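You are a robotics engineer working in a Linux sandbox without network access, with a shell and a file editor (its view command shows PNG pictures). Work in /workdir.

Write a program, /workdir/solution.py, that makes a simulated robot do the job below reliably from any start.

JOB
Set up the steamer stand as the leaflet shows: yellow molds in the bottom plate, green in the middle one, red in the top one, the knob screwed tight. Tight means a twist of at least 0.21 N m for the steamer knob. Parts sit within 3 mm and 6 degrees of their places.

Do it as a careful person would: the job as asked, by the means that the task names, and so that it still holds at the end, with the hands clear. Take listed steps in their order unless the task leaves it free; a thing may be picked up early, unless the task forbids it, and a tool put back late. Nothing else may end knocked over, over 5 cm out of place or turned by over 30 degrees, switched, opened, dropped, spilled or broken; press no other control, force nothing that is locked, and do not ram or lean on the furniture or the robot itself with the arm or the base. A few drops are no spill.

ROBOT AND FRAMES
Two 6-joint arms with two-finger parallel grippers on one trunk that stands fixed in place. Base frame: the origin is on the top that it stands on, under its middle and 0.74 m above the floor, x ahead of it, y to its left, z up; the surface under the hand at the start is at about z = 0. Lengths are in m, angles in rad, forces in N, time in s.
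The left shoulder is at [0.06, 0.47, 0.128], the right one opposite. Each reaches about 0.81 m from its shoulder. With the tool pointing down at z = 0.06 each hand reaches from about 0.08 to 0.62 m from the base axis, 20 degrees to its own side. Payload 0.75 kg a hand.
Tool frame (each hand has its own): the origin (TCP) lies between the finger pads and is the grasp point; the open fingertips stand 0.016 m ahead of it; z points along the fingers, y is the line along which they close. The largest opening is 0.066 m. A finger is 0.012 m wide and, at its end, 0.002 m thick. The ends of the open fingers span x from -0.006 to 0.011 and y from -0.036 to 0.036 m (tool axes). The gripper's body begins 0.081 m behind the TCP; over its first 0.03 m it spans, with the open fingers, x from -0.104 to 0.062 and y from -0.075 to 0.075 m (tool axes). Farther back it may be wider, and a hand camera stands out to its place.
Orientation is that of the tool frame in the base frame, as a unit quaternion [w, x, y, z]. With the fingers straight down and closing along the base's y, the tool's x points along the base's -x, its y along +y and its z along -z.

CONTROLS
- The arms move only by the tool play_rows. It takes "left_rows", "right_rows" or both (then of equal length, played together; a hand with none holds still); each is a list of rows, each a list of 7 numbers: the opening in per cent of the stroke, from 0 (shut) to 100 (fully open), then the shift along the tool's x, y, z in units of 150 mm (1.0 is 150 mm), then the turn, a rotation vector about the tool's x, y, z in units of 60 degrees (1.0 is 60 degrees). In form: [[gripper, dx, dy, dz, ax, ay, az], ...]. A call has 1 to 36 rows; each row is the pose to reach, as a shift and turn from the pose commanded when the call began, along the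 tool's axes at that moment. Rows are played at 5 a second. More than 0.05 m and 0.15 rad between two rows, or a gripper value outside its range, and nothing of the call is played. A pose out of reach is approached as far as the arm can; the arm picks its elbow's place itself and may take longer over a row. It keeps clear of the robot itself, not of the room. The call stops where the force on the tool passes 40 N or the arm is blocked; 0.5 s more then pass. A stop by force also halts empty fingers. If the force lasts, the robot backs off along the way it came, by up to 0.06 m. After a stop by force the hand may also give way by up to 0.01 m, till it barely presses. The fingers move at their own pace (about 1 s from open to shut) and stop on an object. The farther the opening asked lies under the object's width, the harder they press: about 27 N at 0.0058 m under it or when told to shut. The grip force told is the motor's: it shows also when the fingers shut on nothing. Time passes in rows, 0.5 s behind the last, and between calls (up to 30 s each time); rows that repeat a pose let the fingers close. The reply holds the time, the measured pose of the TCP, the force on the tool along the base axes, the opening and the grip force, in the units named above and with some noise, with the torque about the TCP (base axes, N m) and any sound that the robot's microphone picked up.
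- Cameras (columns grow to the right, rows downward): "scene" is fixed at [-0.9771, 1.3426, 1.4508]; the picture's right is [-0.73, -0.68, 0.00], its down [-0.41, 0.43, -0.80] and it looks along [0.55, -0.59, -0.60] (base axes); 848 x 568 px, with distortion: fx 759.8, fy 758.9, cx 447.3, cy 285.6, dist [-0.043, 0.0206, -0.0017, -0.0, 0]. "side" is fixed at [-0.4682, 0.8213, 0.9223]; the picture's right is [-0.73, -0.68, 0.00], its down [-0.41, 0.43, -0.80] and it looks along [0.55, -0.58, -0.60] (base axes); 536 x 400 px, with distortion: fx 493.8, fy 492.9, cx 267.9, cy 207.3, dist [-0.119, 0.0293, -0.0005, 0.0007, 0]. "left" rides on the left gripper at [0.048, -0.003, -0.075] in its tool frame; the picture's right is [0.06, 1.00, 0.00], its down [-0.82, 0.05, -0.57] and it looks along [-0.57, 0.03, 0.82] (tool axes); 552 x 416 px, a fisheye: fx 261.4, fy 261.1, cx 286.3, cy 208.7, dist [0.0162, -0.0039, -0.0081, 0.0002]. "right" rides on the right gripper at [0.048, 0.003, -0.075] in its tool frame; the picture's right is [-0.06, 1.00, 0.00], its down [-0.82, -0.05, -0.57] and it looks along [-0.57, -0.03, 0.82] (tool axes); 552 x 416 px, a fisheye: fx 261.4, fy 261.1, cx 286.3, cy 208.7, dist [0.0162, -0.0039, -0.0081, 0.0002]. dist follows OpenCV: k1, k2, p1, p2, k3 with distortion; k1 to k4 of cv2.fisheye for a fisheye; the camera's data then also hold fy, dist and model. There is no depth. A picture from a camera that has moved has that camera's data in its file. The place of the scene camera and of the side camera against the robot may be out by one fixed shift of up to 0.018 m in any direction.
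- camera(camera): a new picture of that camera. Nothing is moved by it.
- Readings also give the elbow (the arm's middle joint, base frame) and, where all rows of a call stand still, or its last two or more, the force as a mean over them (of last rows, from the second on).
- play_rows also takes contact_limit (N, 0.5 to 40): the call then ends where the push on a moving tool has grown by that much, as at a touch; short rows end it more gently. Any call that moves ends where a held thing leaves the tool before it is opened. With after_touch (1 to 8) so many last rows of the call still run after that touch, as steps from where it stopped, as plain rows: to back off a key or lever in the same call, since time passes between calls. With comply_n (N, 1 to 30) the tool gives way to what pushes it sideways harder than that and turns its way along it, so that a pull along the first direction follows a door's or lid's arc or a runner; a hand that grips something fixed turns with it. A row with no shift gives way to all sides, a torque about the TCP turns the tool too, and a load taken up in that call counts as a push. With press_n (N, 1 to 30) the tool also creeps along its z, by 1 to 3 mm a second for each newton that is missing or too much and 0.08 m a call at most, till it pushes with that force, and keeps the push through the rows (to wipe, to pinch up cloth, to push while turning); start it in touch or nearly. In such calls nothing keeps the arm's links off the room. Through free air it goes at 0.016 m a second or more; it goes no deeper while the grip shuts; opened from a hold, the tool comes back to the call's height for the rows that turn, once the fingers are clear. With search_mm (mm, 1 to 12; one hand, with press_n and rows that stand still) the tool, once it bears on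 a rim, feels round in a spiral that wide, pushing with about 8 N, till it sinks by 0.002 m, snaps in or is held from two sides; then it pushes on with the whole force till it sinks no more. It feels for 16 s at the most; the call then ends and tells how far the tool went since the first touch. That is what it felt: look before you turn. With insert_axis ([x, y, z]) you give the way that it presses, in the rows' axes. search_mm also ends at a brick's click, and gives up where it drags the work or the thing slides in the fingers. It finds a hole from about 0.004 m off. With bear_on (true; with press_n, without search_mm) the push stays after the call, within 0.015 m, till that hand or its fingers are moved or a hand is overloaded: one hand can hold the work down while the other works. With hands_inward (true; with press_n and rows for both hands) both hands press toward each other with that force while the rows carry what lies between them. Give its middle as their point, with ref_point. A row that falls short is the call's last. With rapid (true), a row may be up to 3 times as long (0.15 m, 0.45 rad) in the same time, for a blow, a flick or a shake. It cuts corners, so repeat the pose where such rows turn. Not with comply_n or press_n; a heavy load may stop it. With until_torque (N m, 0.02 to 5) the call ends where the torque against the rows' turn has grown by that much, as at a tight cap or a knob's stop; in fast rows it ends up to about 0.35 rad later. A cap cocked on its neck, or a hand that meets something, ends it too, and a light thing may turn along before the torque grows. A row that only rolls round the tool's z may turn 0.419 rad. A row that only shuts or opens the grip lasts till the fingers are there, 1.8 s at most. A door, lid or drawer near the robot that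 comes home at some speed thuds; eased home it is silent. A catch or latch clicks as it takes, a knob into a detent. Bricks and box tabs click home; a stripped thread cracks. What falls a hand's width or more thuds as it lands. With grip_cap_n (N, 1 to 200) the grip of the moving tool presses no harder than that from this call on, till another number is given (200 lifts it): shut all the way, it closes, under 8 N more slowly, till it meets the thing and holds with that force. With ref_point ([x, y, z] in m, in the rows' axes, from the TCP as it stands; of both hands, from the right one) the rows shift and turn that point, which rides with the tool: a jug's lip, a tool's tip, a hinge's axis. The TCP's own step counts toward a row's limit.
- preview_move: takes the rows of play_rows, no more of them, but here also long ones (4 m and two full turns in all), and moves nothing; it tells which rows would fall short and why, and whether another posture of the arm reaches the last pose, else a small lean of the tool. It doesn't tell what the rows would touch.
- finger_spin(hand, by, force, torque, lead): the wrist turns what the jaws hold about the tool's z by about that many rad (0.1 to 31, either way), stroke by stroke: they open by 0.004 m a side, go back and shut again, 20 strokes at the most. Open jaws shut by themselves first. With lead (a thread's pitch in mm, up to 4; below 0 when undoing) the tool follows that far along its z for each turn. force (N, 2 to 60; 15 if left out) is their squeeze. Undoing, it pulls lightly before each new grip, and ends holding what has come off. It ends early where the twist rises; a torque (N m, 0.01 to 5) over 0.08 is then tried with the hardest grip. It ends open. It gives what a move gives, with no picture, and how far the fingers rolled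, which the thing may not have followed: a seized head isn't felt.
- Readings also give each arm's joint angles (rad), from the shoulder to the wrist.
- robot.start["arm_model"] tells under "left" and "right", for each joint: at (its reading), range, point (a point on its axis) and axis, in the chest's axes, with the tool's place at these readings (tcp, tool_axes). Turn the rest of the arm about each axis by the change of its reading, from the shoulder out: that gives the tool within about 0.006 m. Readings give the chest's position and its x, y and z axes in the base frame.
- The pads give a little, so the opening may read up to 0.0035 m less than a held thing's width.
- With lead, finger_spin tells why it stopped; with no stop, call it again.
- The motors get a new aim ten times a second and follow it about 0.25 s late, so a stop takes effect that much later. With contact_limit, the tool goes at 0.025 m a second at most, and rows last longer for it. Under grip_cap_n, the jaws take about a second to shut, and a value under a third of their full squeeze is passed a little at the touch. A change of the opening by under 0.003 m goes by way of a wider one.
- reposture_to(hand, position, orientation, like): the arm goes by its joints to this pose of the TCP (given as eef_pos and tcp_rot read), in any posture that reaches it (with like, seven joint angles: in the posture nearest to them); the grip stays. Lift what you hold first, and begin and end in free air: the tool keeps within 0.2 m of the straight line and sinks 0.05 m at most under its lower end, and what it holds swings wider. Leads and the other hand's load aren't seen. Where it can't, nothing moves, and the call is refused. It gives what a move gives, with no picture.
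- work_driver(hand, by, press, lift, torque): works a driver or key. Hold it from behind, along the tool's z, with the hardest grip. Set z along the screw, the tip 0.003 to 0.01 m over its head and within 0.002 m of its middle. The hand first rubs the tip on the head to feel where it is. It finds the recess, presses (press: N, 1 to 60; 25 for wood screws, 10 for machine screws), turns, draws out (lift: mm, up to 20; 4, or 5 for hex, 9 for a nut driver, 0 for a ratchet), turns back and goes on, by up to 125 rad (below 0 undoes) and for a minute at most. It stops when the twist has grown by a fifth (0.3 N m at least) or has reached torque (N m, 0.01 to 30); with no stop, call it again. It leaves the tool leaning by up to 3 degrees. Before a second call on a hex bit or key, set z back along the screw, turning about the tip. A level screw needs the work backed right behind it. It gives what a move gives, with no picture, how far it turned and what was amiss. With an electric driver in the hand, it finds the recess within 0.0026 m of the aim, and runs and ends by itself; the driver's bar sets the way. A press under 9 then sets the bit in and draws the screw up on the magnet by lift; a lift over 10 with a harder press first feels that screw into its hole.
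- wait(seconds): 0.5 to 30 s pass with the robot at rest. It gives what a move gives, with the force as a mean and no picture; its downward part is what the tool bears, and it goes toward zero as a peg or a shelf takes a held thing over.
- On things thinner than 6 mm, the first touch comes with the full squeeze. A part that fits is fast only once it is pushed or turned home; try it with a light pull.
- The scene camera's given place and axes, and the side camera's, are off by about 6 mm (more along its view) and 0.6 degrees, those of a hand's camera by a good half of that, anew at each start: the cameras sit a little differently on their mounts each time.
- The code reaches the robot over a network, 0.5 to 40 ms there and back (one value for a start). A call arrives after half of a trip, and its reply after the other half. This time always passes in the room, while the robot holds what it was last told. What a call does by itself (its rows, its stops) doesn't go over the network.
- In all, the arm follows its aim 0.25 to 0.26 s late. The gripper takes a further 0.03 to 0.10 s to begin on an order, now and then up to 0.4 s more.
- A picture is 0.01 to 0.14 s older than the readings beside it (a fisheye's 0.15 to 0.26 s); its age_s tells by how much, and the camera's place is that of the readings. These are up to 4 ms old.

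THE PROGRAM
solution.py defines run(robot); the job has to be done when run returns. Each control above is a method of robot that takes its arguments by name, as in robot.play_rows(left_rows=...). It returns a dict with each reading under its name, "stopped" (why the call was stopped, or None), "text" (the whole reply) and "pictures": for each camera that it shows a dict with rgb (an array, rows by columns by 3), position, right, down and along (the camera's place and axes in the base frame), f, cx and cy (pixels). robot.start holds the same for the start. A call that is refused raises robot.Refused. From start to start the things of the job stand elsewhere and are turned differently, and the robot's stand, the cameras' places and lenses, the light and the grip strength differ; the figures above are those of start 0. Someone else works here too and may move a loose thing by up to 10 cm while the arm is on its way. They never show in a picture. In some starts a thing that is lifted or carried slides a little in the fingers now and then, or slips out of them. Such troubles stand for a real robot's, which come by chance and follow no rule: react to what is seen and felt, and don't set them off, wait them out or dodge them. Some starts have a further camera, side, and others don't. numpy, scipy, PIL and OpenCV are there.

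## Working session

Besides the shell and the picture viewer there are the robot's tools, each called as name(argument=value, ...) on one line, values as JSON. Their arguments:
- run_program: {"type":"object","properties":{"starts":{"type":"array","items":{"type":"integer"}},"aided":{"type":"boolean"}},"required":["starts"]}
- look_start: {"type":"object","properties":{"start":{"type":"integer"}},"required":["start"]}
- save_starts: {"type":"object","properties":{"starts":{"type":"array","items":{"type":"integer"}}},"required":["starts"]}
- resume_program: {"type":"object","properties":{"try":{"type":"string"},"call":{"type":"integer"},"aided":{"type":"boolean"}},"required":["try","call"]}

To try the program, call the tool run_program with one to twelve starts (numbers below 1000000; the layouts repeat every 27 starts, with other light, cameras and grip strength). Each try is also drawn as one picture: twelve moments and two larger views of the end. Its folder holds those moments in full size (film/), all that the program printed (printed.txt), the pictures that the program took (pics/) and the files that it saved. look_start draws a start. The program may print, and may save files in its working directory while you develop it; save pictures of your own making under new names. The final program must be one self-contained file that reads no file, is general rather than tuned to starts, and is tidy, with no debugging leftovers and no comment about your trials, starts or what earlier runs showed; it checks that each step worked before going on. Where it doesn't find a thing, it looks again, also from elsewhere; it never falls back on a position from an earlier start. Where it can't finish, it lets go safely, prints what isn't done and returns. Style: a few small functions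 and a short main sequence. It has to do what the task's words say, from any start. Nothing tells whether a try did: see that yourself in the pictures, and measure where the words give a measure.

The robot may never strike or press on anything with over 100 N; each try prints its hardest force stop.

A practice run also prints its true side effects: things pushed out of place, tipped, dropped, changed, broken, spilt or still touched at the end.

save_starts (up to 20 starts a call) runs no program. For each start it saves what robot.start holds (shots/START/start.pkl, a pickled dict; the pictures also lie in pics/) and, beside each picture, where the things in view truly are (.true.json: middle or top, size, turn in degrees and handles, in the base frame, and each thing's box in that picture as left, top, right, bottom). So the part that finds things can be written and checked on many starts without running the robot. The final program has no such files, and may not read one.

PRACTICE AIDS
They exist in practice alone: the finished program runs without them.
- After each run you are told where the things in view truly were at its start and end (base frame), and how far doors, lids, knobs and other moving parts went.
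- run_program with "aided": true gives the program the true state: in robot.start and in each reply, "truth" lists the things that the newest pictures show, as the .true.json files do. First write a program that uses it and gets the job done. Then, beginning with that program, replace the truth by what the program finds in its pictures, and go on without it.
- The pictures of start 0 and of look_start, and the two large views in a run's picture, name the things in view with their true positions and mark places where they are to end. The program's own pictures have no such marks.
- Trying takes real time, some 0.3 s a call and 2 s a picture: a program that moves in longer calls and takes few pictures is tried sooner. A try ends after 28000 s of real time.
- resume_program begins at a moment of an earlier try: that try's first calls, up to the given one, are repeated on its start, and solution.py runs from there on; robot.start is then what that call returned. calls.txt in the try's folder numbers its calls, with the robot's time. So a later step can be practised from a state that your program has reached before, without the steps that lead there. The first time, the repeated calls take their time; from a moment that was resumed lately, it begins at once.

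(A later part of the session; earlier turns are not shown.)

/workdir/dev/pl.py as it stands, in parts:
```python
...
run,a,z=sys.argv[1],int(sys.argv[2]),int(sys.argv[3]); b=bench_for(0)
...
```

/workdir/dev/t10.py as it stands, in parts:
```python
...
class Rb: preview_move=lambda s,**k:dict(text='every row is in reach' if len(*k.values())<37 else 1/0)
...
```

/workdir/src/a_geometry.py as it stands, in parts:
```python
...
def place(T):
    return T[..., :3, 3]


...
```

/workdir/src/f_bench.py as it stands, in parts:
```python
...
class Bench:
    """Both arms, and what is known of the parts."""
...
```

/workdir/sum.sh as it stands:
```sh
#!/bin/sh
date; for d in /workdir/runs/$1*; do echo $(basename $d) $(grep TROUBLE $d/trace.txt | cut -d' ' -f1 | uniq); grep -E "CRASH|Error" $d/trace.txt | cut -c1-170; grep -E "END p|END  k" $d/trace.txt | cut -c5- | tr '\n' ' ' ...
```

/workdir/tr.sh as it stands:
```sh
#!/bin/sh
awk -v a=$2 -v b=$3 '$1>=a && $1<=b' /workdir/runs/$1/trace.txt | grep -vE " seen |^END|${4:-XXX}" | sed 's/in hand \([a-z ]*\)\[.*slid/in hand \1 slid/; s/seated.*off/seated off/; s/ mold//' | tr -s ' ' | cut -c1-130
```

run_program(starts=[142,147,166,169,170,173,174,175,177,181,185,187], aided=true)

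```text
start 142: the program ran to its end; ended at 1547 s after 704 calls; force stops 0; side effects: none; picture: runs/028_start142/film.png
truly, at the start (base frame, m): steamer foot middle [0.197, -0.049, 0.091], turned 129.0 degrees; steamer plate middle [0.276, 0.344, 0.033], turned -90.0 degrees; batter mold middle [0.2, -0.196, 0.014], turned -90.0 degrees; batter mold middle [0.34, -0.344, 0.024], turned -90.0 degrees; batter mold middle [0.41, -0.277, 0.024], turned -90.0 degrees; steamer plate middle [0.276, 0.196, 0.033], turned -90.0 degrees; batter mold middle [0.206, -0.273, 0.018], turned -19.0 degrees; batter mold middle [0.34, -0.21, 0.024], turned -90.0 degrees; batter mold middle [0.41, -0.344, 0.024], turned -90.0 degrees; steamer plate middle [0.406, 0.27, 0.033], turned -30.0 degrees; batter mold middle [0.27, -0.344, 0.024], turned -90.0 degrees; batter mold middle [0.34, -0.277, 0.024], turned -90.0 degrees; batter mold middle [0.41, -0.21, 0.024], turned -90.0 degrees; steamer knob middle [0.34, -0.415, 0.028], turned -90.0 degrees; steamer mold board middle [0.34, -0.31, 0.005], turned -90.0 degrees; steamer plate board middle [0.34, 0.27, 0.005], turned -90.0 degrees
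truly, at the end (base frame, m): steamer foot middle [0.236, 0.033, 0.091], turned 146.0 degrees; steamer plate middle [0.236, 0.032, 0.142], turned -27.0 degrees; batter mold middle [0.217, -0.003, 0.032], turned 15.0 degrees; batter mold middle [0.214, 0.065, 0.033], turned 152.0 degrees; batter mold middle [0.276, 0.035, 0.032], turned 55.0 degrees; steamer plate middle [0.236, 0.032, 0.052], turned -27.0 degrees; batter mold middle [0.218, -0.003, 0.077], turned -88.0 degrees; batter mold middle [0.214, 0.066, 0.077], turned -68.0 degrees; batter mold middle [0.276, 0.034, 0.077], turned 87.0 degrees; steamer plate middle [0.236, 0.032, 0.097], turned -147.0 degrees; batter mold middle [0.218, -0.004, 0.122], turned 31.0 degrees; batter mold middle [0.276, 0.034, 0.122], turned 54.0 degrees; batter mold middle [0.214, 0.065, 0.122], turned -68.0 degrees; steamer knob middle [0.236, 0.033, 0.182], turned -139.0 degrees; steamer mold board middle [0.34, -0.31, 0.005], turned -90.0 degrees; steamer plate board middle [0.34, 0.27, 0.005], turned -90.0 degrees
Trouble: the stand is not where it was

start 147: the program ran to its end; ended at 1503 s after 703 calls; force stops 1, the hardest at 40 N; side effects: none; picture: runs/028_start147/film.png
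truly, at the start (base frame, m): steamer foot middle [0.407, -0.057, 0.091], turned -32.0 degrees; steamer plate middle [0.245, 0.402, 0.033], turned 15.0 degrees; batter mold middle [0.253, -0.23, 0.024], turned -84.0 degrees; batter mold middle [0.337, -0.355, 0.024], turned -84.0 degrees; batter mold middle [0.399, -0.281, 0.024], turned -84.0 degrees; steamer plate middle [0.193, 0.198, 0.031], turned -21.0 degrees; batter mold middle [0.26, -0.296, 0.024], turned -84.0 degrees; batter mold middle [0.322, -0.222, 0.024], turned -84.0 degrees; batter mold middle [0.425, -0.343, 0.024], turned -92.0 degrees; steamer plate middle [0.469, 0.32, 0.033], turned -89.0 degrees; batter mold middle [0.267, -0.363, 0.024], turned -84.0 degrees; batter mold middle [0.33, -0.289, 0.024], turned -84.0 degrees; batter mold middle [0.392, -0.215, 0.024], turned -84.0 degrees; steamer knob middle [0.345, -0.426, 0.028], turned -84.0 degrees; steamer stand leaflet middle [0.609, -0.043, 0.133], turned -89.0 degrees; steamer plate board middle [0.34, 0.302, 0.005], turned -90.0 degrees
truly, at the end (base frame, m): steamer foot middle [0.255, 0.043, 0.091], turned -73.0 degrees; steamer plate middle [0.255, 0.044, 0.142], turned 94.0 degrees; batter mold middle [0.232, 0.077, 0.032], turned -71.0 degrees; batter mold middle [0.237, 0.006, 0.032], turned 64.0 degrees; batter mold middle [0.294, 0.046, 0.033], turned 69.0 degrees; steamer plate middle [0.255, 0.043, 0.052], turned 94.0 degrees; batter mold middle [0.295, 0.046, 0.077], turned -91.0 degrees; batter mold middle [0.233, 0.076, 0.077], turned -60.0 degrees; batter mold middle [0.238, 0.007, 0.077], turned -78.0 degrees; steamer plate middle [0.255, 0.043, 0.097], turned -26.0 degrees; batter mold middle [0.296, 0.046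, 0.122], turned 111.0 degrees; batter mold middle [0.237, 0.007, 0.122], turned -117.0 degrees; batter mold middle [0.232, 0.076, 0.122], turned -61.0 degrees; steamer knob middle [0.255, 0.043, 0.182], turned 10.0 degrees; steamer plate board middle [0.34, 0.302, 0.005], turned -90.0 degrees; steamer mold board middle [0.333, -0.322, 0.005], turned -84.0 degrees
Trouble: the left arm stopped: stopped in row 7 (left hand): the force on the tool passed its limit at 40 N (the readings are from after the stop); the commanded pose is now the measured one

start 166: the program ran to its end; ended at 1955 s after 933 calls; force stops 0; side effects: none; picture: runs/028_start166/film.png
truly, at the start (base frame, m): steamer foot middle [0.176, 0.076, 0.091], turned 109.0 degrees; steamer plate middle [0.226, 0.394, 0.033], turned -90.0 degrees; batter mold middle [0.166, -0.129, 0.024], turned 174.0 degrees; batter mold middle [0.253, -0.285, 0.024], turned -98.0 degrees; batter mold middle [0.387, -0.231, 0.018], turned 167.0 degrees; steamer plate middle [0.226, 0.246, 0.033], turned -90.0 degrees; batter mold middle [0.192, -0.209, 0.024], turned -98.0 degrees; batter mold middle [0.271, -0.152, 0.024], turned -98.0 degrees; batter mold middle [0.322, -0.295, 0.024], turned -98.0 degrees; steamer plate middle [0.356, 0.32, 0.033], turned -30.0 degrees; batter mold middle [0.183, -0.276, 0.024], turned -98.0 degrees; batter mold middle [0.262, -0.219, 0.024], turned -98.0 degrees; batter mold middle [0.34, -0.162, 0.024], turned -98.0 degrees; steamer knob middle [0.243, -0.356, 0.028], turned -98.0 degrees; steamer stand leaflet middle [0.567, 0.016, 0.133], turned -89.0 degrees; steamer mold board middle [0.257, -0.252, 0.005], turned -98.0 degrees
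truly, at the end (base frame, m): steamer foot middle [0.237, 0.041, 0.091], turned 103.0 degrees; steamer plate middle [0.238, 0.041, 0.142], turned -27.0 degrees; batter mold middle [0.214, 0.072, 0.033], turned 89.0 degrees; batter mold middle [0.277, 0.043, 0.032], turned 89.0 degrees; batter mold middle [0.218, 0.004, 0.032], turned -77.0 degrees; steamer plate middle [0.237, 0.04, 0.052], turned -25.0 degrees; batter mold middle [0.221, 0.005, 0.077], turned -131.0 degrees; batter mold middle [0.213, 0.073, 0.077], turned -92.0 degrees; batter mold middle [0.276, 0.045, 0.077], turned -72.0 degrees; steamer plate middle [0.237, 0.041, 0.097], turned -144.0 degrees; batter mold middle [0.219, 0.005, 0.122], turned 169.0 degrees; batter mold middle [0.278, 0.044, 0.122], turned -94.0 degrees; batter mold middle [0.216, 0.074, 0.122], turned 155.0 degrees; steamer knob middle [0.237, 0.041, 0.182], turned -168.0 degrees; steamer mold board middle [0.257, -0.251, 0.005], turned -98.0 degrees; steamer plate board middle [0.29, 0.32, 0.005], turned -90.0 degrees
Trouble: the right arm has no clear way
Trouble: the right arm has no clear way
Trouble: the right arm has no clear way
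Trouble: the stand is not where it was
Trouble: the stand is not where it was

start 169: the program ran to its end; ended at 16 s after 35 calls; force stops 0; side effects: none; picture: runs/028_start169/film.png
truly, at the start (base frame, m): steamer foot middle [0.197, -0.049, 0.091], turned 129.0 degrees; steamer plate middle [0.276, 0.344, 0.033], turned -90.0 degrees; batter mold middle [0.2, -0.196, 0.014], turned -90.0 degrees; batter mold middle [0.34, -0.344, 0.024], turned -90.0 degrees; batter mold middle [0.41, -0.277, 0.024], turned -90.0 degrees; steamer plate middle [0.276, 0.196, 0.033], turned -90.0 degrees; batter mold middle [0.206, -0.273, 0.018], turned -19.0 degrees; batter mold middle [0.34, -0.21, 0.024], turned -90.0 degrees; batter mold middle [0.41, -0.344, 0.024], turned -90.0 degrees; steamer plate middle [0.406, 0.27, 0.033], turned -30.0 degrees; batter mold middle [0.27, -0.344, 0.024], turned -90.0 degrees; batter mold middle [0.34, -0.277, 0.024], turned -90.0 degrees; batter mold middle [0.41, -0.21, 0.024], turned -90.0 degrees; steamer knob middle [0.34, -0.415, 0.028], turned -90.0 degrees; steamer mold board middle [0.34, -0.31, 0.005], turned -90.0 degrees; steamer stand leaflet middle [0.606, 0.004, 0.133], turned -90.0 degrees
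truly, at the end (base frame, m): steamer foot middle [0.197, -0.049, 0.091], turned 129.0 degrees; steamer plate middle [0.276, 0.344, 0.033], turned -90.0 degrees; batter mold middle [0.2, -0.196, 0.014], turned -90.0 degrees; batter mold middle [0.34, -0.344, 0.024], turned -90.0 degrees; batter mold middle [0.41, -0.277, 0.024], turned -90.0 degrees; steamer plate middle [0.276, 0.196, 0.033], turned -90.0 degrees; batter mold middle [0.206, -0.273, 0.018], turned -19.0 degrees; batter mold middle [0.34, -0.21, 0.024], turned -90.0 degrees; batter mold middle [0.41, -0.344, 0.024], turned -90.0 degrees; steamer plate middle [0.406, 0.27, 0.033], turned -30.0 degrees; batter mold middle [0.27, -0.344, 0.024], turned -90.0 degrees; batter mold middle [0.34, -0.277, 0.024], turned -90.0 degrees; batter mold middle [0.41, -0.21, 0.024], turned -90.0 degrees; steamer knob middle [0.34, -0.415, 0.028], turned -90.0 degrees; steamer mold board middle [0.34, -0.31, 0.005], turned -90.0 degrees; steamer stand leaflet middle [0.606, 0.004, 0.133], turned -90.0 degrees
Trouble: row 6 steps farther than a row can; nothing moved
Trouble: row 6 steps farther than a row can; nothing moved
Trouble: row 6 steps farther than a row can; nothing moved
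Trouble: row 6 steps farther than a row can; nothing moved
Trouble: row 6 steps farther than a row can; nothing moved
Trouble: row 6 steps farther than a row can; nothing moved
Trouble: row 6 steps farther than a row can; nothing moved
Trouble: row 6 steps farther than a row can; nothing moved
Not done: camera calibration, arm calibration, plate 1, yellow molds, plate 2, green molds, plate 3, red molds, knob
Trouble: row 6 steps farther than a row can; nothing moved
Trouble: row 6 steps farther than a row can; nothing moved
Trouble: row 6 steps farther than a row can; nothing moved
Trouble: row 6 steps farther than a row can; nothing moved
Trouble: row 6 steps farther than a row can; nothing moved
Trouble: row 6 steps farther than a row can; nothing moved
Trouble: row 6 steps farther than a row can; nothing moved
Trouble: row 6 steps farther than a row can; nothing moved

start 170: the program ran to its end; ended at 1407 s after 670 calls; force stops 0; side effects: none; picture: runs/028_start170/film.png
truly, at the start (base frame, m): steamer foot middle [0.391, 0.038, 0.091], turned 162.0 degrees; steamer plate middle [0.278, 0.373, 0.033], turned -98.0 degrees; batter mold middle [0.248, -0.199, 0.024], turned -80.0 degrees; batter mold middle [0.329, -0.323, 0.024], turned 172.0 degrees; batter mold middle [0.397, -0.242, 0.024], turned -80.0 degrees; steamer plate middle [0.182, 0.151, 0.031], turned -121.0 degrees; batter mold middle [0.259, -0.266, 0.024], turned -80.0 degrees; batter mold middle [0.317, -0.188, 0.024], turned -80.0 degrees; batter mold middle [0.408, -0.308, 0.024], turned -80.0 degrees; steamer plate middle [0.396, 0.281, 0.033], turned -38.0 degrees; batter mold middle [0.27, -0.332, 0.024], turned -80.0 degrees; batter mold middle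 [0.328, -0.254, 0.024], turned -80.0 degrees; batter mold middle [0.386, -0.176, 0.024], turned -80.0 degrees; steamer knob middle [0.351, -0.39, 0.028], turned -80.0 degrees; steamer mold board middle [0.333, -0.286, 0.005], turned -80.0 degrees; steamer stand leaflet middle [0.604, -0.007, 0.133], turned -90.0 degrees
truly, at the end (base frame, m): steamer foot middle [0.268, 0.033, 0.091], turned 151.0 degrees; steamer plate middle [0.268, 0.032, 0.142], turned -23.0 degrees; batter mold middle [0.244, 0.066, 0.032], turned -74.0 degrees; batter mold middle [0.252, -0.002, 0.033], turned -41.0 degrees; batter mold middle [0.308, 0.037, 0.032], turned 103.0 degrees; steamer plate middle [0.268, 0.033, 0.052], turned -24.0 degrees; batter mold middle [0.309, 0.038, 0.077], turned 79.0 degrees; batter mold middle [0.244, 0.065, 0.077], turned -52.0 degrees; batter mold middle [0.252, -0.005, 0.077], turned 59.0 degrees; steamer plate middle [0.268, 0.032, 0.097], turned -144.0 degrees; batter mold middle [0.252, -0.005, 0.122], turned 38.0 degrees; batter mold middle [0.308, 0.037, 0.122], turned 83.0 degrees; batter mold middle [0.244, 0.064, 0.122], turned -52.0 degrees; steamer knob middle [0.268, 0.033, 0.182], turned 16.0 degrees; steamer plate board middle [0.33, 0.291, 0.005], turned -98.0 degrees; steamer mold board middle [0.333, -0.286, 0.005], turned -80.0 degrees

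start 173: the program ran to its end; ended at 1330 s after 651 calls; force stops 0; side effects: none; picture: runs/028_start173/film.png
truly, at the start (base frame, m): steamer foot middle [0.149, 0.068, 0.091], turned -48.0 degrees; steamer plate middle [0.277, 0.419, 0.033], turned -88.0 degrees; batter mold middle [0.241, -0.189, 0.024], turned -80.0 degrees; batter mold middle [0.333, -0.31, 0.024], turned -80.0 degrees; batter mold middle [0.441, -0.217, 0.018], turned -89.0 degrees; steamer plate middle [0.282, 0.271, 0.033], turned -88.0 degrees; batter mold middle [0.252, -0.256, 0.024], turned -80.0 degrees; batter mold middle [0.31, -0.178, 0.024], turned -80.0 degrees; batter mold middle [0.402, -0.298, 0.024], turned -80.0 degrees; steamer plate middle [0.409, 0.349, 0.033], turned -28.0 degrees; batter mold middle [0.264, -0.322, 0.024], turned -80.0 degrees; batter mold middle [0.321, -0.244, 0.024], turned -80.0 degrees; batter mold middle [0.379, -0.166, 0.024], turned -80.0 degrees; steamer knob middle [0.345, -0.38, 0.028], turned -80.0 degrees; steamer mold board middle [0.327, -0.276, 0.005], turned -80.0 degrees; steamer stand leaflet middle [0.608, 0.03, 0.133], turned -89.0 degrees
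truly, at the end (base frame, m): steamer foot middle [0.238, 0.05, 0.091], turned -41.0 degrees; steamer plate middle [0.239, 0.05, 0.142], turned -27.0 degrees; batter mold middle [0.216, 0.084, 0.032], turned -35.0 degrees; batter mold middle [0.278, 0.052, 0.032], turned -78.0 degrees; batter mold middle [0.22, 0.015, 0.033], turned 7.0 degrees; steamer plate middle [0.238, 0.051, 0.052], turned -26.0 degrees; batter mold middle [0.278, 0.053, 0.077], turned 61.0 degrees; batter mold middle [0.216, 0.083, 0.077], turned -68.0 degrees; batter mold middle [0.221, 0.014, 0.077], turned -67.0 degrees; steamer plate middle [0.238, 0.05, 0.097], turned -146.0 degrees; batter mold middle [0.22, 0.015, 0.122], turned -129.0 degrees; batter mold middle [0.279, 0.052, 0.122], turned -49.0 degrees; batter mold middle [0.217, 0.083, 0.122], turned -59.0 degrees; steamer knob middle [0.238, 0.05, 0.182], turned -127.0 degrees; steamer mold board middle [0.327, -0.276, 0.005], turned -80.0 degrees; steamer plate board middle [0.343, 0.347, 0.005], turned -88.0 degrees

start 174: the program ran to its end; ended at 1547 s after 728 calls; force stops 1, the hardest at 40 N; side effects: none; picture: runs/028_start174/film.png
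truly, at the start (base frame, m): steamer foot middle [0.407, -0.057, 0.091], turned -32.0 degrees; steamer plate middle [0.245, 0.402, 0.033], turned 15.0 degrees; batter mold middle [0.253, -0.23, 0.024], turned -84.0 degrees; batter mold middle [0.337, -0.355, 0.024], turned -84.0 degrees; batter mold middle [0.399, -0.281, 0.024], turned -84.0 degrees; steamer plate middle [0.193, 0.198, 0.031], turned -21.0 degrees; batter mold middle [0.26, -0.296, 0.024], turned -84.0 degrees; batter mold middle [0.322, -0.222, 0.024], turned -84.0 degrees; batter mold middle [0.425, -0.343, 0.024], turned -92.0 degrees; steamer plate middle [0.469, 0.32, 0.033], turned -89.0 degrees; batter mold middle [0.267, -0.363, 0.024], turned -84.0 degrees; batter mold middle [0.33, -0.289, 0.024], turned -84.0 degrees; batter mold middle [0.392, -0.215, 0.024], turned -84.0 degrees; steamer knob middle [0.345, -0.426, 0.028], turned -84.0 degrees; steamer mold board middle [0.333, -0.322, 0.005], turned -84.0 degrees; steamer stand leaflet middle [0.609, -0.043, 0.133], turned -89.0 degrees
truly, at the end (base frame, m): steamer foot middle [0.257, 0.045, 0.091], turned -4.0 degrees; steamer plate middle [0.258, 0.044, 0.142], turned 91.0 degrees; batter mold middle [0.237, 0.079, 0.032], turned 159.0 degrees; batter mold middle [0.239, 0.008, 0.032], turned -140.0 degrees; batter mold middle [0.298, 0.046, 0.032], turned 87.0 degrees; steamer plate middle [0.258, 0.044, 0.052], turned 93.0 degrees; batter mold middle [0.238, 0.009, 0.077], turned -113.0 degrees; batter mold middle [0.238, 0.078, 0.077], turned -70.0 degrees; batter mold middle [0.297, 0.044, 0.077], turned 70.0 degrees; steamer plate middle [0.258, 0.044, 0.097], turned -29.0 degrees; batter mold middle [0.239, 0.009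, 0.122], turned 49.0 degrees; batter mold middle [0.298, 0.045, 0.122], turned 49.0 degrees; batter mold middle [0.238, 0.078, 0.122], turned -62.0 degrees; steamer knob middle [0.257, 0.045, 0.182], turned 5.0 degrees; steamer plate board middle [0.34, 0.302, 0.005], turned -90.0 degrees; steamer mold board middle [0.333, -0.322, 0.005], turned -84.0 degrees
Trouble: the left arm stopped: stopped in row 6 (left hand): the force on the tool passed its limit at 40 N (the readings are from after the stop); the commanded pose is now the measured one

start 175: the program ran to its end; ended at 1257 s after 608 calls; force stops 0; side effects: none; picture: runs/028_start175/film.png
truly, at the start (base frame, m): steamer foot middle [0.388, 0.033, 0.091], turned -112.0 degrees; steamer plate middle [0.276, 0.394, 0.033], turned -90.0 degrees; batter mold middle [0.252, -0.158, 0.024], turned -87.0 degrees; batter mold middle [0.329, -0.288, 0.024], turned -87.0 degrees; batter mold middle [0.395, -0.218, 0.024], turned -87.0 degrees; steamer plate middle [0.209, 0.237, 0.033], turned 1.0 degrees; batter mold middle [0.256, -0.225, 0.024], turned -87.0 degrees; batter mold middle [0.322, -0.155, 0.024], turned -87.0 degrees; batter mold middle [0.399, -0.285, 0.024], turned -87.0 degrees; steamer plate middle [0.406, 0.32, 0.033], turned -30.0 degrees; batter mold middle [0.259, -0.292, 0.024], turned -87.0 degrees; batter mold middle [0.326, -0.221, 0.024], turned -87.0 degrees; batter mold middle [0.392, -0.151, 0.024], turned -87.0 degrees; steamer knob middle [0.332, -0.359, 0.028], turned -87.0 degrees; steamer mold board middle [0.327, -0.254, 0.005], turned -87.0 degrees; steamer stand leaflet middle [0.614, -0.011, 0.133], turned -88.0 degrees
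truly, at the end (base frame, m): steamer foot middle [0.258, 0.04, 0.091], turned -124.0 degrees; steamer plate middle [0.258, 0.04, 0.142], turned -23.0 degrees; batter mold middle [0.236, 0.072, 0.033], turned 169.0 degrees; batter mold middle [0.243, 0.004, 0.033], turned -103.0 degrees; batter mold middle [0.299, 0.045, 0.032], turned 134.0 degrees; steamer plate middle [0.259, 0.04, 0.052], turned 97.0 degrees; batter mold middle [0.243, 0.003, 0.077], turned -40.0 degrees; batter mold middle [0.234, 0.072, 0.077], turned -65.0 degrees; batter mold middle [0.299, 0.046, 0.077], turned 69.0 degrees; steamer plate middle [0.259, 0.04, 0.097], turned -142.0 degrees; batter mold middle [0.244, 0.003, 0.122], turned -150.0 degrees; batter mold middle [0.298, 0.045, 0.122], turned -70.0 degrees; batter mold middle [0.234, 0.072, 0.122], turned -64.0 degrees; steamer knob middle [0.258, 0.04, 0.182], turned 17.0 degrees; steamer plate board middle [0.34, 0.32, 0.005], turned -90.0 degrees; steamer mold board middle [0.327, -0.254, 0.005], turned -87.0 degrees

start 177: the program ran to its end; ended at 1464 s after 673 calls; force stops 0; side effects: none; picture: runs/028_start177/film.png
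truly, at the start (base frame, m): steamer foot middle [0.158, 0.048, 0.091], turned 43.0 degrees; steamer plate middle [0.276, 0.394, 0.033], turned -90.0 degrees; batter mold middle [0.172, -0.148, 0.014], turned 83.0 degrees; batter mold middle [0.339, -0.279, 0.024], turned -88.0 degrees; batter mold middle [0.468, -0.207, 0.018], turned 148.0 degrees; steamer plate middle [0.276, 0.246, 0.033], turned -90.0 degrees; batter mold middle [0.267, -0.214, 0.024], turned -88.0 degrees; batter mold middle [0.288, -0.15, 0.024], turned 159.0 degrees; batter mold middle [0.409, -0.277, 0.024], turned -88.0 degrees; steamer plate middle [0.406, 0.32, 0.033], turned -30.0 degrees; batter mold middle [0.269, -0.281, 0.024], turned -88.0 degrees; batter mold middle [0.337, -0.212, 0.024], turned -88.0 degrees; batter mold middle [0.405, -0.143, 0.024], turned -88.0 degrees; steamer knob middle [0.341, -0.35, 0.028], turned -88.0 degrees; steamer mold board middle [0.338, -0.245, 0.005], turned -88.0 degrees; steamer stand leaflet middle [0.62, 0.024, 0.133], turned -90.0 degrees
truly, at the end (base frame, m): steamer foot middle [0.257, 0.041, 0.091], turned 34.0 degrees; steamer plate middle [0.256, 0.04, 0.142], turned -42.0 degrees; batter mold middle [0.247, 0.079, 0.032], turned -71.0 degrees; batter mold middle [0.296, 0.031, 0.033], turned 68.0 degrees; batter mold middle [0.23, 0.012, 0.033], turned -90.0 degrees; steamer plate middle [0.257, 0.041, 0.052], turned -45.0 degrees; batter mold middle [0.297, 0.033, 0.077], turned -110.0 degrees; batter mold middle [0.245, 0.08, 0.077], turned 158.0 degrees; batter mold middle [0.231, 0.012, 0.077], turned -91.0 degrees; steamer plate middle [0.257, 0.041, 0.097], turned -162.0 degrees; batter mold middle [0.23, 0.01,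 0.122], turned 0.0 degrees; batter mold middle [0.296, 0.031, 0.122], turned 36.0 degrees; batter mold middle [0.245, 0.078, 0.122], turned -90.0 degrees; steamer knob middle [0.257, 0.041, 0.182], turned -139.0 degrees; steamer plate board middle [0.34, 0.32, 0.005], turned -90.0 degrees; steamer mold board middle [0.338, -0.245, 0.005], turned -88.0 degrees
Trouble: the yellow mold does not sit well in the fingers
Trouble: the yellow mold does not sit in its hole

start 181: the program ran to its end; ended at 1384 s after 659 calls; force stops 0; side effects: none; picture: runs/028_start181/film.png
truly, at the start (base frame, m): steamer foot middle [0.381, 0.074, 0.091], turned 168.0 degrees; steamer plate middle [0.28, 0.43, 0.033], turned -87.0 degrees; batter mold middle [0.172, -0.143, 0.014], turned -114.0 degrees; batter mold middle [0.337, -0.257, 0.024], turned -91.0 degrees; batter mold middle [0.408, -0.192, 0.024], turned -91.0 degrees; steamer plate middle [0.288, 0.283, 0.033], turned -87.0 degrees; batter mold middle [0.268, -0.189, 0.024], turned -91.0 degrees; batter mold middle [0.34, -0.123, 0.024], turned -91.0 degrees; batter mold middle [0.407, -0.259, 0.024], turned -91.0 degrees; steamer plate middle [0.414, 0.363, 0.033], turned -27.0 degrees; batter mold middle [0.267, -0.256, 0.024], turned -91.0 degrees; batter mold middle [0.338, -0.19, 0.024], turned -91.0 degrees; batter mold middle [0.41, -0.125, 0.024], turned -91.0 degrees; steamer knob middle [0.336, -0.328, 0.028], turned -91.0 degrees; steamer mold board middle [0.338, -0.223, 0.005], turned -91.0 degrees; steamer stand leaflet middle [0.613, 0.045, 0.133], turned -89.0 degrees
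truly, at the end (base frame, m): steamer foot middle [0.253, 0.046, 0.091], turned 153.0 degrees; steamer plate middle [0.252, 0.046, 0.142], turned -34.0 degrees; batter mold middle [0.233, 0.082, 0.032], turned 106.0 degrees; batter mold middle [0.232, 0.011, 0.032], turned 48.0 degrees; batter mold middle [0.292, 0.044, 0.033], turned 87.0 degrees; steamer plate middle [0.253, 0.046, 0.052], turned -31.0 degrees; batter mold middle [0.293, 0.043, 0.077], turned -98.0 degrees; batter mold middle [0.235, 0.081, 0.077], turned -85.0 degrees; batter mold middle [0.231, 0.013, 0.077], turned 23.0 degrees; steamer plate middle [0.253, 0.045, 0.097], turned -154.0 degrees; batter mold middle [0.292, 0.043, 0.122], turned -86.0 degrees; batter mold middle [0.23, 0.013, 0.122], turned -16.0 degrees; batter mold middle [0.234, 0.082, 0.122], turned -76.0 degrees; steamer knob middle [0.253, 0.046, 0.182], turned -13.0 degrees; steamer plate board middle [0.348, 0.36, 0.005], turned -87.0 degrees; steamer mold board middle [0.338, -0.223, 0.005], turned -91.0 degrees

start 185: the program ran to its end; ended at 1355 s after 645 calls; force stops 0; side effects: none; picture: runs/028_start185/film.png
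truly, at the start (base frame, m): steamer foot middle [0.357, -0.031, 0.091], turned -54.0 degrees; steamer plate middle [0.206, 0.346, 0.033], turned -94.0 degrees; batter mold middle [0.271, -0.185, 0.024], turned -92.0 degrees; batter mold middle [0.337, -0.321, 0.024], turned -92.0 degrees; batter mold middle [0.409, -0.256, 0.024], turned -92.0 degrees; steamer plate middle [0.276, 0.196, 0.033], turned -90.0 degrees; batter mold middle [0.269, -0.252, 0.024], turned -92.0 degrees; batter mold middle [0.341, -0.187, 0.024], turned -92.0 degrees; batter mold middle [0.407, -0.323, 0.024], turned -92.0 degrees; steamer plate middle [0.406, 0.27, 0.033], turned -30.0 degrees; batter mold middle [0.267, -0.319, 0.024], turned -92.0 degrees; batter mold middle [0.339, -0.254, 0.024], turned -92.0 degrees; batter mold middle [0.411, -0.189, 0.024], turned -92.0 degrees; steamer knob middle [0.335, -0.392, 0.028], turned -92.0 degrees; steamer mold board middle [0.338, -0.287, 0.005], turned -92.0 degrees; steamer stand leaflet middle [0.608, -0.066, 0.133], turned -87.0 degrees
truly, at the end (base frame, m): steamer foot middle [0.249, 0.041, 0.091], turned -54.0 degrees; steamer plate middle [0.248, 0.04, 0.142], turned -29.0 degrees; batter mold middle [0.228, 0.075, 0.032], turned -105.0 degrees; batter mold middle [0.228, 0.005, 0.032], turned 60.0 degrees; batter mold middle [0.289, 0.04, 0.032], turned 69.0 degrees; steamer plate middle [0.248, 0.041, 0.052], turned -30.0 degrees; batter mold middle [0.228, 0.075, 0.077], turned -71.0 degrees; batter mold middle [0.288, 0.041, 0.077], turned -83.0 degrees; batter mold middle [0.229, 0.006, 0.077], turned 67.0 degrees; steamer plate middle [0.248, 0.04, 0.097], turned -149.0 degrees; batter mold middle [0.229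, 0.006, 0.122], turned -142.0 degrees; batter mold middle [0.289, 0.041, 0.122], turned 39.0 degrees; batter mold middle [0.227, 0.075, 0.122], turned -72.0 degrees; steamer knob middle [0.249, 0.041, 0.182], turned 7.0 degrees; steamer mold board middle [0.338, -0.287, 0.005], turned -92.0 degrees; steamer plate board middle [0.34, 0.27, 0.005], turned -90.0 degrees

start 187: the program ran to its end; ended at 1297 s after 606 calls; force stops 0; side effects: none; picture: runs/028_start187/film.png
truly, at the start (base frame, m): steamer foot middle [0.153, 0.06, 0.091], turned -148.0 degrees; steamer plate middle [0.276, 0.394, 0.033], turned -90.0 degrees; batter mold middle [0.181, -0.149, 0.014], turned 95.0 degrees; batter mold middle [0.34, -0.281, 0.024], turned -88.0 degrees; batter mold middle [0.409, -0.212, 0.024], turned -88.0 degrees; steamer plate middle [0.276, 0.246, 0.033], turned -90.0 degrees; batter mold middle [0.269, -0.216, 0.024], turned -88.0 degrees; batter mold middle [0.337, -0.147, 0.024], turned -88.0 degrees; batter mold middle [0.41, -0.279, 0.024], turned -88.0 degrees; steamer plate middle [0.406, 0.32, 0.033], turned -30.0 degrees; batter mold middle [0.27, -0.283, 0.024], turned -88.0 degrees; batter mold middle [0.339, -0.214, 0.024], turned -88.0 degrees; batter mold middle [0.407, -0.145, 0.024], turned -88.0 degrees; steamer knob middle [0.342, -0.352, 0.028], turned -88.0 degrees; steamer mold board middle [0.339, -0.247, 0.005], turned -88.0 degrees; steamer plate board middle [0.34, 0.32, 0.005], turned -90.0 degrees
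truly, at the end (base frame, m): steamer foot middle [0.24, 0.048, 0.091], turned -142.0 degrees; steamer plate middle [0.24, 0.048, 0.142], turned -23.0 degrees; batter mold middle [0.215, 0.079, 0.032], turned 4.0 degrees; batter mold middle [0.225, 0.011, 0.032], turned -22.0 degrees; batter mold middle [0.28, 0.053, 0.033], turned 80.0 degrees; steamer plate middle [0.24, 0.048, 0.052], turned -22.0 degrees; batter mold middle [0.28, 0.053, 0.077], turned 57.0 degrees; batter mold middle [0.216, 0.08, 0.077], turned -72.0 degrees; batter mold middle [0.225, 0.011, 0.077], turned -124.0 degrees; steamer plate middle [0.24, 0.048, 0.097], turned -143.0 degrees; batter mold middle [0.224, 0.011, 0.122], turned -162.0 degrees; batter mold middle [0.279, 0.052, 0.122], turned -73.0 degrees; batter mold middle [0.216, 0.079, 0.122], turned -64.0 degrees; steamer knob middle [0.24, 0.048, 0.182], turned 15.0 degrees; steamer plate board middle [0.34, 0.32, 0.005], turned -90.0 degrees; steamer mold board middle [0.339, -0.247, 0.005], turned -88.0 degrees
```

```bash
cd /workdir; cp -r src old/src_028; ./sum.sh 028 | grep -v "^plate r[01] z52 t0" | cut -c1-150; head -8 runs/028_start169/calls.txt | cut -c1-200; cat runs/028_start169/trace.txt | head -3; cat dev/pl.py
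```

```text
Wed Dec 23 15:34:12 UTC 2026
028_start142 30
 line 0 -0 -6 -0 -0 1 -0
160 torques 0.0725 [0.21 0.27 0.28 0.26 0.22 0.28 0.32 0.33 0.4 0.39] [-2.7, 2.3, 8.5] 0.0312
028_start147 29
 line 0 1 -0 -1 0 0
154 torques 0.0625 [0.24 0.25 0.31 0.34 0.39 0.42] [-0.3, 0.5, 10.5] 0.0314
028_start166 37 47 57 92 104
 line -1 1 -1 -1 2 1
187 torques 0.065 [0.34 0.34 0.38 0.38] [-1.4, 4.1, 8.1] 0.0313
028_start169 -1
plate r401 z33 t0 y30; r257 z33 t0 y30; r381 z33 t0 y90;  knob r393 z28 t0 y270; END  mold r147 z14 t0; r224 z18 t59; r328 z24 t0; r312 z24 t0; r215 z
 line
028_start170
 line -1 1 -6 -1 -1 -1 -1
140 torques 0.0925 [0.32 0.35 0.38 0.34 0.38] [-1.3, 2.7, 11.1] 0.0315
028_start173
 line 0 2 -1 -1 0 1
131 torques 0.08 [0.31 0.33 0.35 0.41 0.47] [-0.1, -2.3, 13.0] 0.0311
028_start174 25
 line -0 -6 -1 1 2 20 -0 0
160 torques 0.055 [0.29 0.3 0.3 0.38 0.4 0.5 ] [-3.2, 3.5, 16.4] 0.0312
028_start175
 line 0 0 -0 -1 0 0
128 torques 0.0825 [0.31 0.38 0.42 0.38] [1.1, -4.6, 13.7] 0.0315
028_start177 49 64
 line 0 3 -2 -1 -1 -1
152 torques 0.08 [0.21 0.28 0.29 0.29 0.35 0.42 0.39] [-0.1, -1.3, 16.9] 0.0315
028_start181
 line -0 0 -4 2 1 1 1
142 torques 0.0625 [0.19 0.21 0.26 0.34 0.37 0.36 0.39] [1.2, -1.0, 16.6] 0.0315
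028_start185
 line -0 1 -1 -0 -1 -0
134 torques 0.085 [0.26 0.36 0.3 0.42 0.46] [-1.0, 2.5, 11.8] 0.0311
028_start187
 line 0 1 -5 0 0 0 0
137 torques 0.0625 [0.28 0.33 0.34 0.37 0.43] [-1.5, 2.8, 10.6] 0.0315
1 1.0 s play_rows
2 1.9 s play_rows
3 2.9 s play_rows
4 3.9 s play_rows
5 4.8 s play_rows
6 5.8 s play_rows
7 6.8 s play_rows
8 7.7 s play_rows
-1 TROUBLE row 6 steps farther than a row can; nothing moved
-1 TROUBLE row 6 steps farther than a row can; nothing moved
-1 TROUBLE row 6 steps farther than a row can; nothing moved
from t10 import *
import sys
run,a,z=sys.argv[1],int(sys.argv[2]),int(sys.argv[3]); b=bench_for(0)
for n,p in enumerate(pickle.load(open(f'../runs/{run}/plays.pkl','rb'))):
    if a<=p['view']-1<=z:
        A=getattr(b,p['hand']); h=p['hand']
        print(n,p['view']-1,h[0],'/'.join(p['tag'][1:4]),len(p['c']),'want',(place(A.forward(p['want']))*1000).round(),'miss',(place(A.forward(p['q']+p['offsets'])-A.forward(p['want']))*1000).round(1),'q',p['q'].round(2),'F',p['reply'][h+'_force'],p['reply'][h+'_opening'],(p['reply']['stopped'] or '')[:60], 'SHORT' if 'short' in p['reply']['text'] else '')
```

save_starts(starts=[169])

```text
shots/169: start.pkl, pics/000_scene.true.json, pics/000_right.true.json, pics/000_left.true.json, pics/000_side.true.json
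```

```bash
cd /workdir/dev; cat > t44.py <<'E'
from t10 import *
import sys
def mkb(s):
    r=Rb(); r.start=pickle.load(open(f'../shots/{s}/start.pkl','rb')); return Bench(r)
if __name__=='__main__':
  for s in [169,*range(0,40,3)]:
    b=mkb(s)
    print(s,*[(place(a.tool).round(2),a.angles.round(2)) for a in b.arms])
  P=pickle.load(open('../runs/028_start169/plays.pkl','rb'))
  for p in P[:3]: print(p['hand'],p['tag'],p['q0'].round(2)); print(p['c'].round(2))
E
python3 t44.py | sed 's/array//g'; python3 pl.py 028_start147 26 30 | cut -c1-230;  python3 pl.py 028_start174 23 26 | cut -c1-230; cd ..; ./tr.sh 028_start147 20 40; ./tr.sh 028_start174 15 36
```

```text
169 (([0.35, 0.05, 0.22]), ([-0.97,  0.62,  0.68, -0.  ,  1.86, -0.96])) (([ 0.33, -0.32,  0.27]), ([ 0.51, -0.16,  1.59, -0.  ,  1.73,  0.5 ]))
0 (([0.33, 0.13, 0.22]), ([-0.91,  0.28,  1.23,  0.  ,  1.65, -0.9 ])) (([ 0.37, -0.19,  0.22]), ([ 0.73,  0.2 ,  1.35, -0.  ,  1.62,  0.72]))
3 (([0.34, 0.09, 0.22]), ([-0.93,  0.43,  1.01,  0.  ,  1.73, -0.93])) (([ 0.35, -0.22,  0.22]), ([ 0.7 ,  0.1 ,  1.48, -0.  ,  1.58,  0.7 ]))
6 (([0.32, 0.14, 0.22]), ([-0.89,  0.22,  1.32, -0.  ,  1.62, -0.89])) (([ 0.32, -0.14,  0.22]), ([0.9 , 0.25, 1.28, 0.  , 1.63, 0.89]))
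9 (([0.33, 0.11, 0.22]), ([-0.92,  0.33,  1.16,  0.  ,  1.67, -0.91])) (([ 0.36, -0.27,  0.22]), ([0.59, 0.03, 1.57, 0.  , 1.56, 0.58]))
12 (([0.35, 0.05, 0.22]), ([-0.97,  0.62,  0.68, -0.  ,  1.86, -0.96])) (([ 0.4 , -0.31,  0.24]), ([ 0.44,  0.07,  1.43, -0.  ,  1.66,  0.44]))
15 (([0.33, 0.12, 0.22]), ([-0.91,  0.3 ,  1.2 ,  0.  ,  1.66, -0.9 ])) (([ 0.41, -0.28,  0.22]), ([ 0.49,  0.15,  1.42, -0.  ,  1.6 ,  0.48]))
18 (([0.33, 0.13, 0.27]), ([-0.9 ,  0.28,  1.06, -0.  ,  1.81, -0.89])) (([ 0.32, -0.14,  0.25]), ([ 0.89,  0.23,  1.21, -0.  ,  1.72,  0.89]))
21 (([0.34, 0.09, 0.22]), ([-0.93,  0.42,  1.02, -0.  ,  1.72, -0.93])) (([ 0.31, -0.18,  0.24]), ([0.88, 0.1 , 1.4 , 0.  , 1.67, 0.87]))
24 (([0.33, 0.12, 0.26]), ([-0.91,  0.36,  0.98, -0.  ,  1.83, -0.91])) (([ 0.32, -0.16,  0.22]), ([0.88, 0.16, 1.4 , 0.  , 1.6 , 0.88]))
27 (([0.31, 0.16, 0.24]), ([-0.88,  0.15,  1.33, -0.  ,  1.68, -0.88])) (([ 0.32, -0.15,  0.22]), ([0.89, 0.19, 1.37, 0.  , 1.61, 0.88]))
30 (([0.35, 0.05, 0.22]), ([-0.97,  0.66,  0.62, -0.  ,  1.89, -0.96])) (([ 0.33, -0.26,  0.25]), ([ 0.66, -0.06,  1.57, -0.  ,  1.65,  0.66]))
33 (([0.32, 0.15, 0.22]), ([-0.89,  0.19,  1.36, -0.  ,  1.61, -0.88])) (([ 0.33, -0.13,  0.22]), ([ 0.91,  0.27,  1.25, -0.  ,  1.64,  0.9 ]))
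36 (([0.34, 0.1 , 0.22]), ([-0.93,  0.38,  1.08,  0.  ,  1.7 , -0.92])) (([ 0.35, -0.22,  0.24]), ([ 0.71,  0.11,  1.39, -0.  ,  1.66,  0.7 ]))
39 (([0.35, 0.06, 0.22]), ([-0.96,  0.56,  0.8 ,  0.  ,  1.81, -0.95])) (([ 0.32, -0.32,  0.28]), ([ 0.53, -0.17,  1.6 ,  0.  ,  1.73,  0.53]))
left ['set_grip', 'let_go', 'free_hands', 'attempt'] [-0.97  0.62  0.68 -0.    1.86 -0.96]
[[-0.97  0.62  0.68 -0.    1.86 -0.96]
 [-0.97  0.62  0.68 -0.    1.86 -0.96]]
left ['follow', 'follow', 'move', 'let_go'] [-0.97  0.62  0.69 -0.    1.86 -0.96]
[[-0.97  0.62  0.65 -0.    1.88 -0.96]
 [-0.97  0.63  0.62 -0.    1.9  -0.96]
 [-0.97  0.64  0.56 -0.    1.94 -0.96]
 [-0.97  0.67  0.49 -0.    1.98 -0.96]
 [-0.97  0.7   0.45 -0.    2.04 -0.96]
 [-0.97  0.78  0.46 -0.    2.14 -0.96]
 [-0.97  0.78  0.46 -0.    2.14 -0.96]]
left ['set_grip', 'let_go', 'free_hands', 'attempt'] [-0.97  0.62  0.69 -0.    1.86 -0.96]
[[-0.97  0.62  0.68 -0.    1.86 -0.96]
 [-0.97  0.62  0.68 -0.    1.86 -0.96]]
34 26 r follow/travel/go 10 want [ 214. -320.  245.] miss [ 1.  -0.8  1.9] q [ 0.77 -0.48  1.97 -0.03  1.68  0.81] F [4.8, 1.4, 1.3] 0.0659  
35 27 l follow/travel/go 24 want [408. -49. 246.] miss [-1.8  1.9  3. ] q [-0.98  0.49  0.95 -0.06  0.99  0.06] F [-7.1, 9.5, -4.0] 0.0659  
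36 28 l follow/travel/go 5 want [410. -52. 196.] miss [-1.1  1.5  3.4] q [-0.98  0.64  0.79 -0.03  1.17  0.04] F [-7.5, 11.0, -3.9] 0.0659  
37 29 l follow/travel/go 3 want [413. -53. 185.] miss [-0.4 -0.4  3.9] q [-0.98  0.67  0.78 -0.05  1.17  0.05] F [-7.5, 12.0, -4.2] 0.0259  
38 29 l follow/move/settle 6 want [413. -53. 160.] miss [-0.  -0.2 -5.8] q [-0.98  0.67  0.89 -0.05  1.07  0.06] F [7.6, -11.4, 3.1] 0.0259  
39 29 l follow/move/settle 3 want [413. -53. 160.] miss [ 0.7  0.9 -4.1] q [-0.98  0.66  0.89 -0.05  1.07  0.05] F [5.2, -7.6, -0.2] 0.0259  
40 29 l follow/move/settle 3 want [413. -53. 160.] miss [-0.   0.5 -0.9] q [-0.98  0.66  0.89 -0.05  1.08  0.06] F [2.2, -2.6, -0.9] 0.0259  
41 29 l grasp/pick/place_foot 2 want [413. -53. 160.] miss [ 0.7 -0.6  2.3] q [-0.98  0.66  0.88 -0.05  1.07  0.06] F [8.2, -11.0, 0.3] 0.0074  
42 29 l follow/move/pick 6 want [413. -54. 193.] miss [-2.1  2.3 -9.8] q [-0.98  0.67  0.78 -0.05  1.18  0.06] F [-9.4, 13.4, -11.8] 0.0074  
43 29 l follow/travel/go 14 want [261.  43. 183.] miss [106.1 -89.8 -21.4] q [-1.06  0.59  0.97  0.03  1.15 -0.11] F [-7.3, 11.0, -6.1] 0.0078 stopped in row 7 (left hand): the force on the tool passed i 
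44 29 l follow/move/free_hands 5 want [367. -47. 182.] miss [ 2.8 -0.6  1.9] q [-1.05  0.6   0.89  0.03  1.21 -0.1 ] F [-3.4, 5.6, -9.4] 0.0074  
45 29 l follow/travel/go 7 want [413. -54. 183.] miss [  0.3   5.4 -10.1] q [-0.97  0.66  0.83 -0.05  1.14  0.06] F [1.1, -1.4, -3.8] 0.0074  
46 29 l follow/move/sink 4 want [413. -54. 175.] miss [-1.8  3.8 -6.6] q [-0.98  0.66  0.85 -0.05  1.13  0.05] F [1.3, -0.8, -4.7] 0.0074  
47 29 l follow/move/sink 4 want [413. -54. 171.] miss [-2.   3.8 -6.6] q [-0.98  0.66  0.86 -0.05  1.11  0.06] F [-2.4, 3.5, -6.6] 0.0074  
48 29 l follow/move/sink 4 want [413. -54. 167.] miss [-0.1  0.  -3.5] q [-0.98  0.66  0.87 -0.06  1.08  0.06] F [8.8, -11.3, 1.6] 0.0074  
49 29 l follow/move/sink 3 want [413. -54. 163.] miss [-0.4 -1.4  0.2] q [-0.98  0.66  0.88 -0.05  1.07  0.06] F [8.1, -13.3, 2.6] 0.0074  
50 29 l follow/move/sink 4 want [413. -54. 159.] miss [ 0.  -2.1  3.5] q [-0.98  0.66  0.89 -0.06  1.05  0.07] F [5.4, -9.5, 2.0] 0.0074  
51 29 l let_go/set_down/free_hands 2 want [413. -54. 159.] miss [-0.5  0.7 -4.3] q [-0.98  0.66  0.91 -0.05  1.05  0.06] F [6.2, -8.2, 1.4] 0.0196  
52 29 l follow/move/let_go 7 want [413. -53. 189.] miss [0.  0.8 3.3] q [-0.98  0.67  0.76 -0.05  1.19  0.05] F [-7.7, 11.5, -4.3] 0.0196  
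53 29 l follow/travel/go 23 want [364. 300. 245.] miss [-0.5  1.2  0. ] q [-0.53 -0.05  1.57  0.01  1.62 -0.56] F [4.9, -2.9, 0.9] 0.0196  
54 30 l follow/travel/go 10 want [214. 320. 245.] miss [-0.8 -2.7 -0.6] q [-0.8  -0.48  1.98  0.    1.63 -0.82] F [3.3, -3.1, 2.8] 0.0196  
31 23 l follow/travel/go 24 want [409. -51. 246.] miss [0.3 0.9 2.6] q [-0.97  0.51  0.92 -0.07  1.    0.06] F [-6.0, 10.1, -3.4] 0.0659  
32 24 l follow/travel/go 5 want [411. -54. 196.] miss [0.  1.2 1.8] q [-0.97  0.66  0.76 -0.04  1.19  0.05] F [-8.0, 11.7, -5.0] 0.0659  
33 25 l follow/travel/go 3 want [411. -57. 183.] miss [0.5 0.7 2.8] q [-0.98  0.68  0.75 -0.05  1.18  0.05] F [-8.3, 11.2, -3.7] 0.026  
34 25 l follow/move/settle 6 want [411. -57. 158.] miss [-0.2 -0.2 -5.8] q [-0.98  0.68  0.86 -0.05  1.09  0.06] F [8.2, -12.9, 2.1] 0.026  
35 25 l follow/move/settle 3 want [411. -57. 158.] miss [ 0.4  1.3 -4.8] q [-0.98  0.68  0.86 -0.05  1.09  0.05] F [0.6, 0.2, -3.6] 0.026  
36 25 l follow/move/settle 3 want [411. -57. 158.] miss [-0.5 -0.4  1.8] q [-0.98  0.68  0.84 -0.06  1.1   0.06] F [0.7, -1.0, -2.5] 0.026  
37 25 l follow/move/settle 3 want [411. -57. 158.] miss [-0.  -0.7 -2.7] q [-0.98  0.68  0.86 -0.05  1.09  0.06] F [4.9, -6.2, -1.2] 0.026  
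38 25 l follow/move/settle 3 want [411. -57. 158.] miss [-0.7  0.4  0.2] q [-0.98  0.68  0.85 -0.06  1.1   0.06] F [0.2, -0.5, -4.4] 0.026  
39 25 l grasp/pick/place_foot 2 want [411. -57. 158.] miss [-0.  -0.7  2.5] q [-0.98  0.68  0.85 -0.05  1.09  0.06] F [6.1, -9.7, -0.7] 0.0074  
40 25 l follow/move/pick 6 want [411. -57. 191.] miss [-0.5  3.9 -9.8] q [-0.98  0.69  0.75 -0.04  1.2   0.04] F [-8.2, 13.9, -11.1] 0.0078  
41 25 l follow/travel/go 14 want [256.  41. 183.] miss [104.3 -99.9 -16. ] q [-1.05  0.63  0.89 -0.04  1.19  0.05] F [-7.3, 11.6, -2.7] 0.0072 stopped in row 6 (left hand): the force on the tool passed i 
42 25 l follow/move/free_hands 5 want [360. -59. 187.] miss [4.6 0.2 5.1] q [-1.05  0.64  0.79 -0.04  1.27  0.04] F [-8.8, 14.6, -12.0] 0.0036  
43 25 l follow/travel/go 7 want [411. -57. 181.] miss [-1.1 -1.1 -8.8] q [-0.98  0.7   0.76 -0.05  1.17  0.05] F [9.6, -16.3, 1.7] 0.0036  
44 25 l follow/move/sink 3 want [411. -57. 173.] miss [-1.1 -2.2 -1. ] q [-0.98  0.69  0.79 -0.05  1.14  0.06] F [8.6, -14.4, 4.2] 0.0036  
45 25 l follow/move/sink 3 want [411. -57. 169.] miss [-0.4 -3.   2.8] q [-0.98  0.68  0.8  -0.06  1.12  0.06] F [7.0, -14.5, 5.0] 0.0036  
46 25 l follow/move/sink 4 want [411. -57. 165.] miss [-0.4 -3.2  6.8] q [-0.98  0.68  0.82 -0.06  1.11  0.06] F [8.7, -13.0, 6.6] 0.0036  
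47 25 l let_go/set_down/free_hands 2 want [411. -57. 165.] miss [-0.6 -0.8  4.2] q [-0.98  0.67  0.83 -0.05  1.11  0.06] F [4.2, -8.0, 3.7] 0.0156  
48 25 l follow/move/let_go 7 want [411. -58. 204.] miss [-0.2  1.9  2.3] q [-0.98  0.7   0.65 -0.05  1.26  0.05] F [-7.6, 12.5, -4.9] 0.0156  
49 25 l follow/travel/go 21 want [364. 300. 245.] miss [ 1.1  0.  -1.5] q [-0.52 -0.04  1.57 -0.    1.6  -0.55] F [6.0, -3.5, 2.8] 0.0156  
50 26 l follow/travel/go 10 want [214. 320. 245.] miss [-0.3 -0.2  1.2] q [-0.78 -0.49  1.98 -0.01  1.63 -0.81] F [3.6, -2.3, 3.1] 0.0156  
23 offsets [ 0.9 0.7 -0.8 -0.2 0.7 2.5 -0.1 0.2 -0.4 1.5 -1.9 -2.2] [ 0.411 -0.0529] [7, 7] [0.54 1.25 3.06]
27 foot to [261. 42.1 0. ] t[0. 0.] h-0.0
27 plan foot 0 0.9 0.98
29 again foot [412.1 -53.9 -0.4] t[ 0.5 -0.2] h-0.2 0.52
29 TROUBLE the left arm stopped: stopped in row 7 (left hand): the force on the tool passed its limit at 40 N (the readings are fr
37 foot to [257.1 41.1 0. ] t[0. 0.] h-0.0
37 plan foot 1 0.98 0.94
39 again foot [414.3 -59.6 -3.6] t[ 0.3 -0.3] h-0.3 0.59
40 stand 0 [254.9 44.3 1.5] t[0.1 0. ] h-111.1 [] 0.62
40 plan plate 2 0.9 0.98
19 offsets [ 0.4 0.8 -0.8 0.3 0.8 2. -0.1 0.2 -0.2 1.3 -2. -2.3] [ 0.4117 -0.0548] [6, 7] [0.58 1.15 2.1 ]
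23 foot to [256.7 40.2 0. ] t[0. 0.] h-0.0
23 plan foot 0 0.88 0.98
25 again foot [410.4 -55.5 -2.2] t[ 0.6 -0.8] h-0.3 0.52
25 TROUBLE the left arm stopped: stopped in row 6 (left hand): the force on the tool passed its limit at 40 N (the readings are fr
33 foot to [260.4 44.5 0. ] t[0. 0.] h-0.0
33 plan foot 1 0.98 0.94
35 again foot [406.3 -53.7 -5. ] t[ 0.4 -0.2] h-0.4 0.57
36 stand 0 [257.3 47.6 0.7] t[-0.3 -0.3] h-111.3 [] 0.69
36 plan plate 2 0.91 0.98
```

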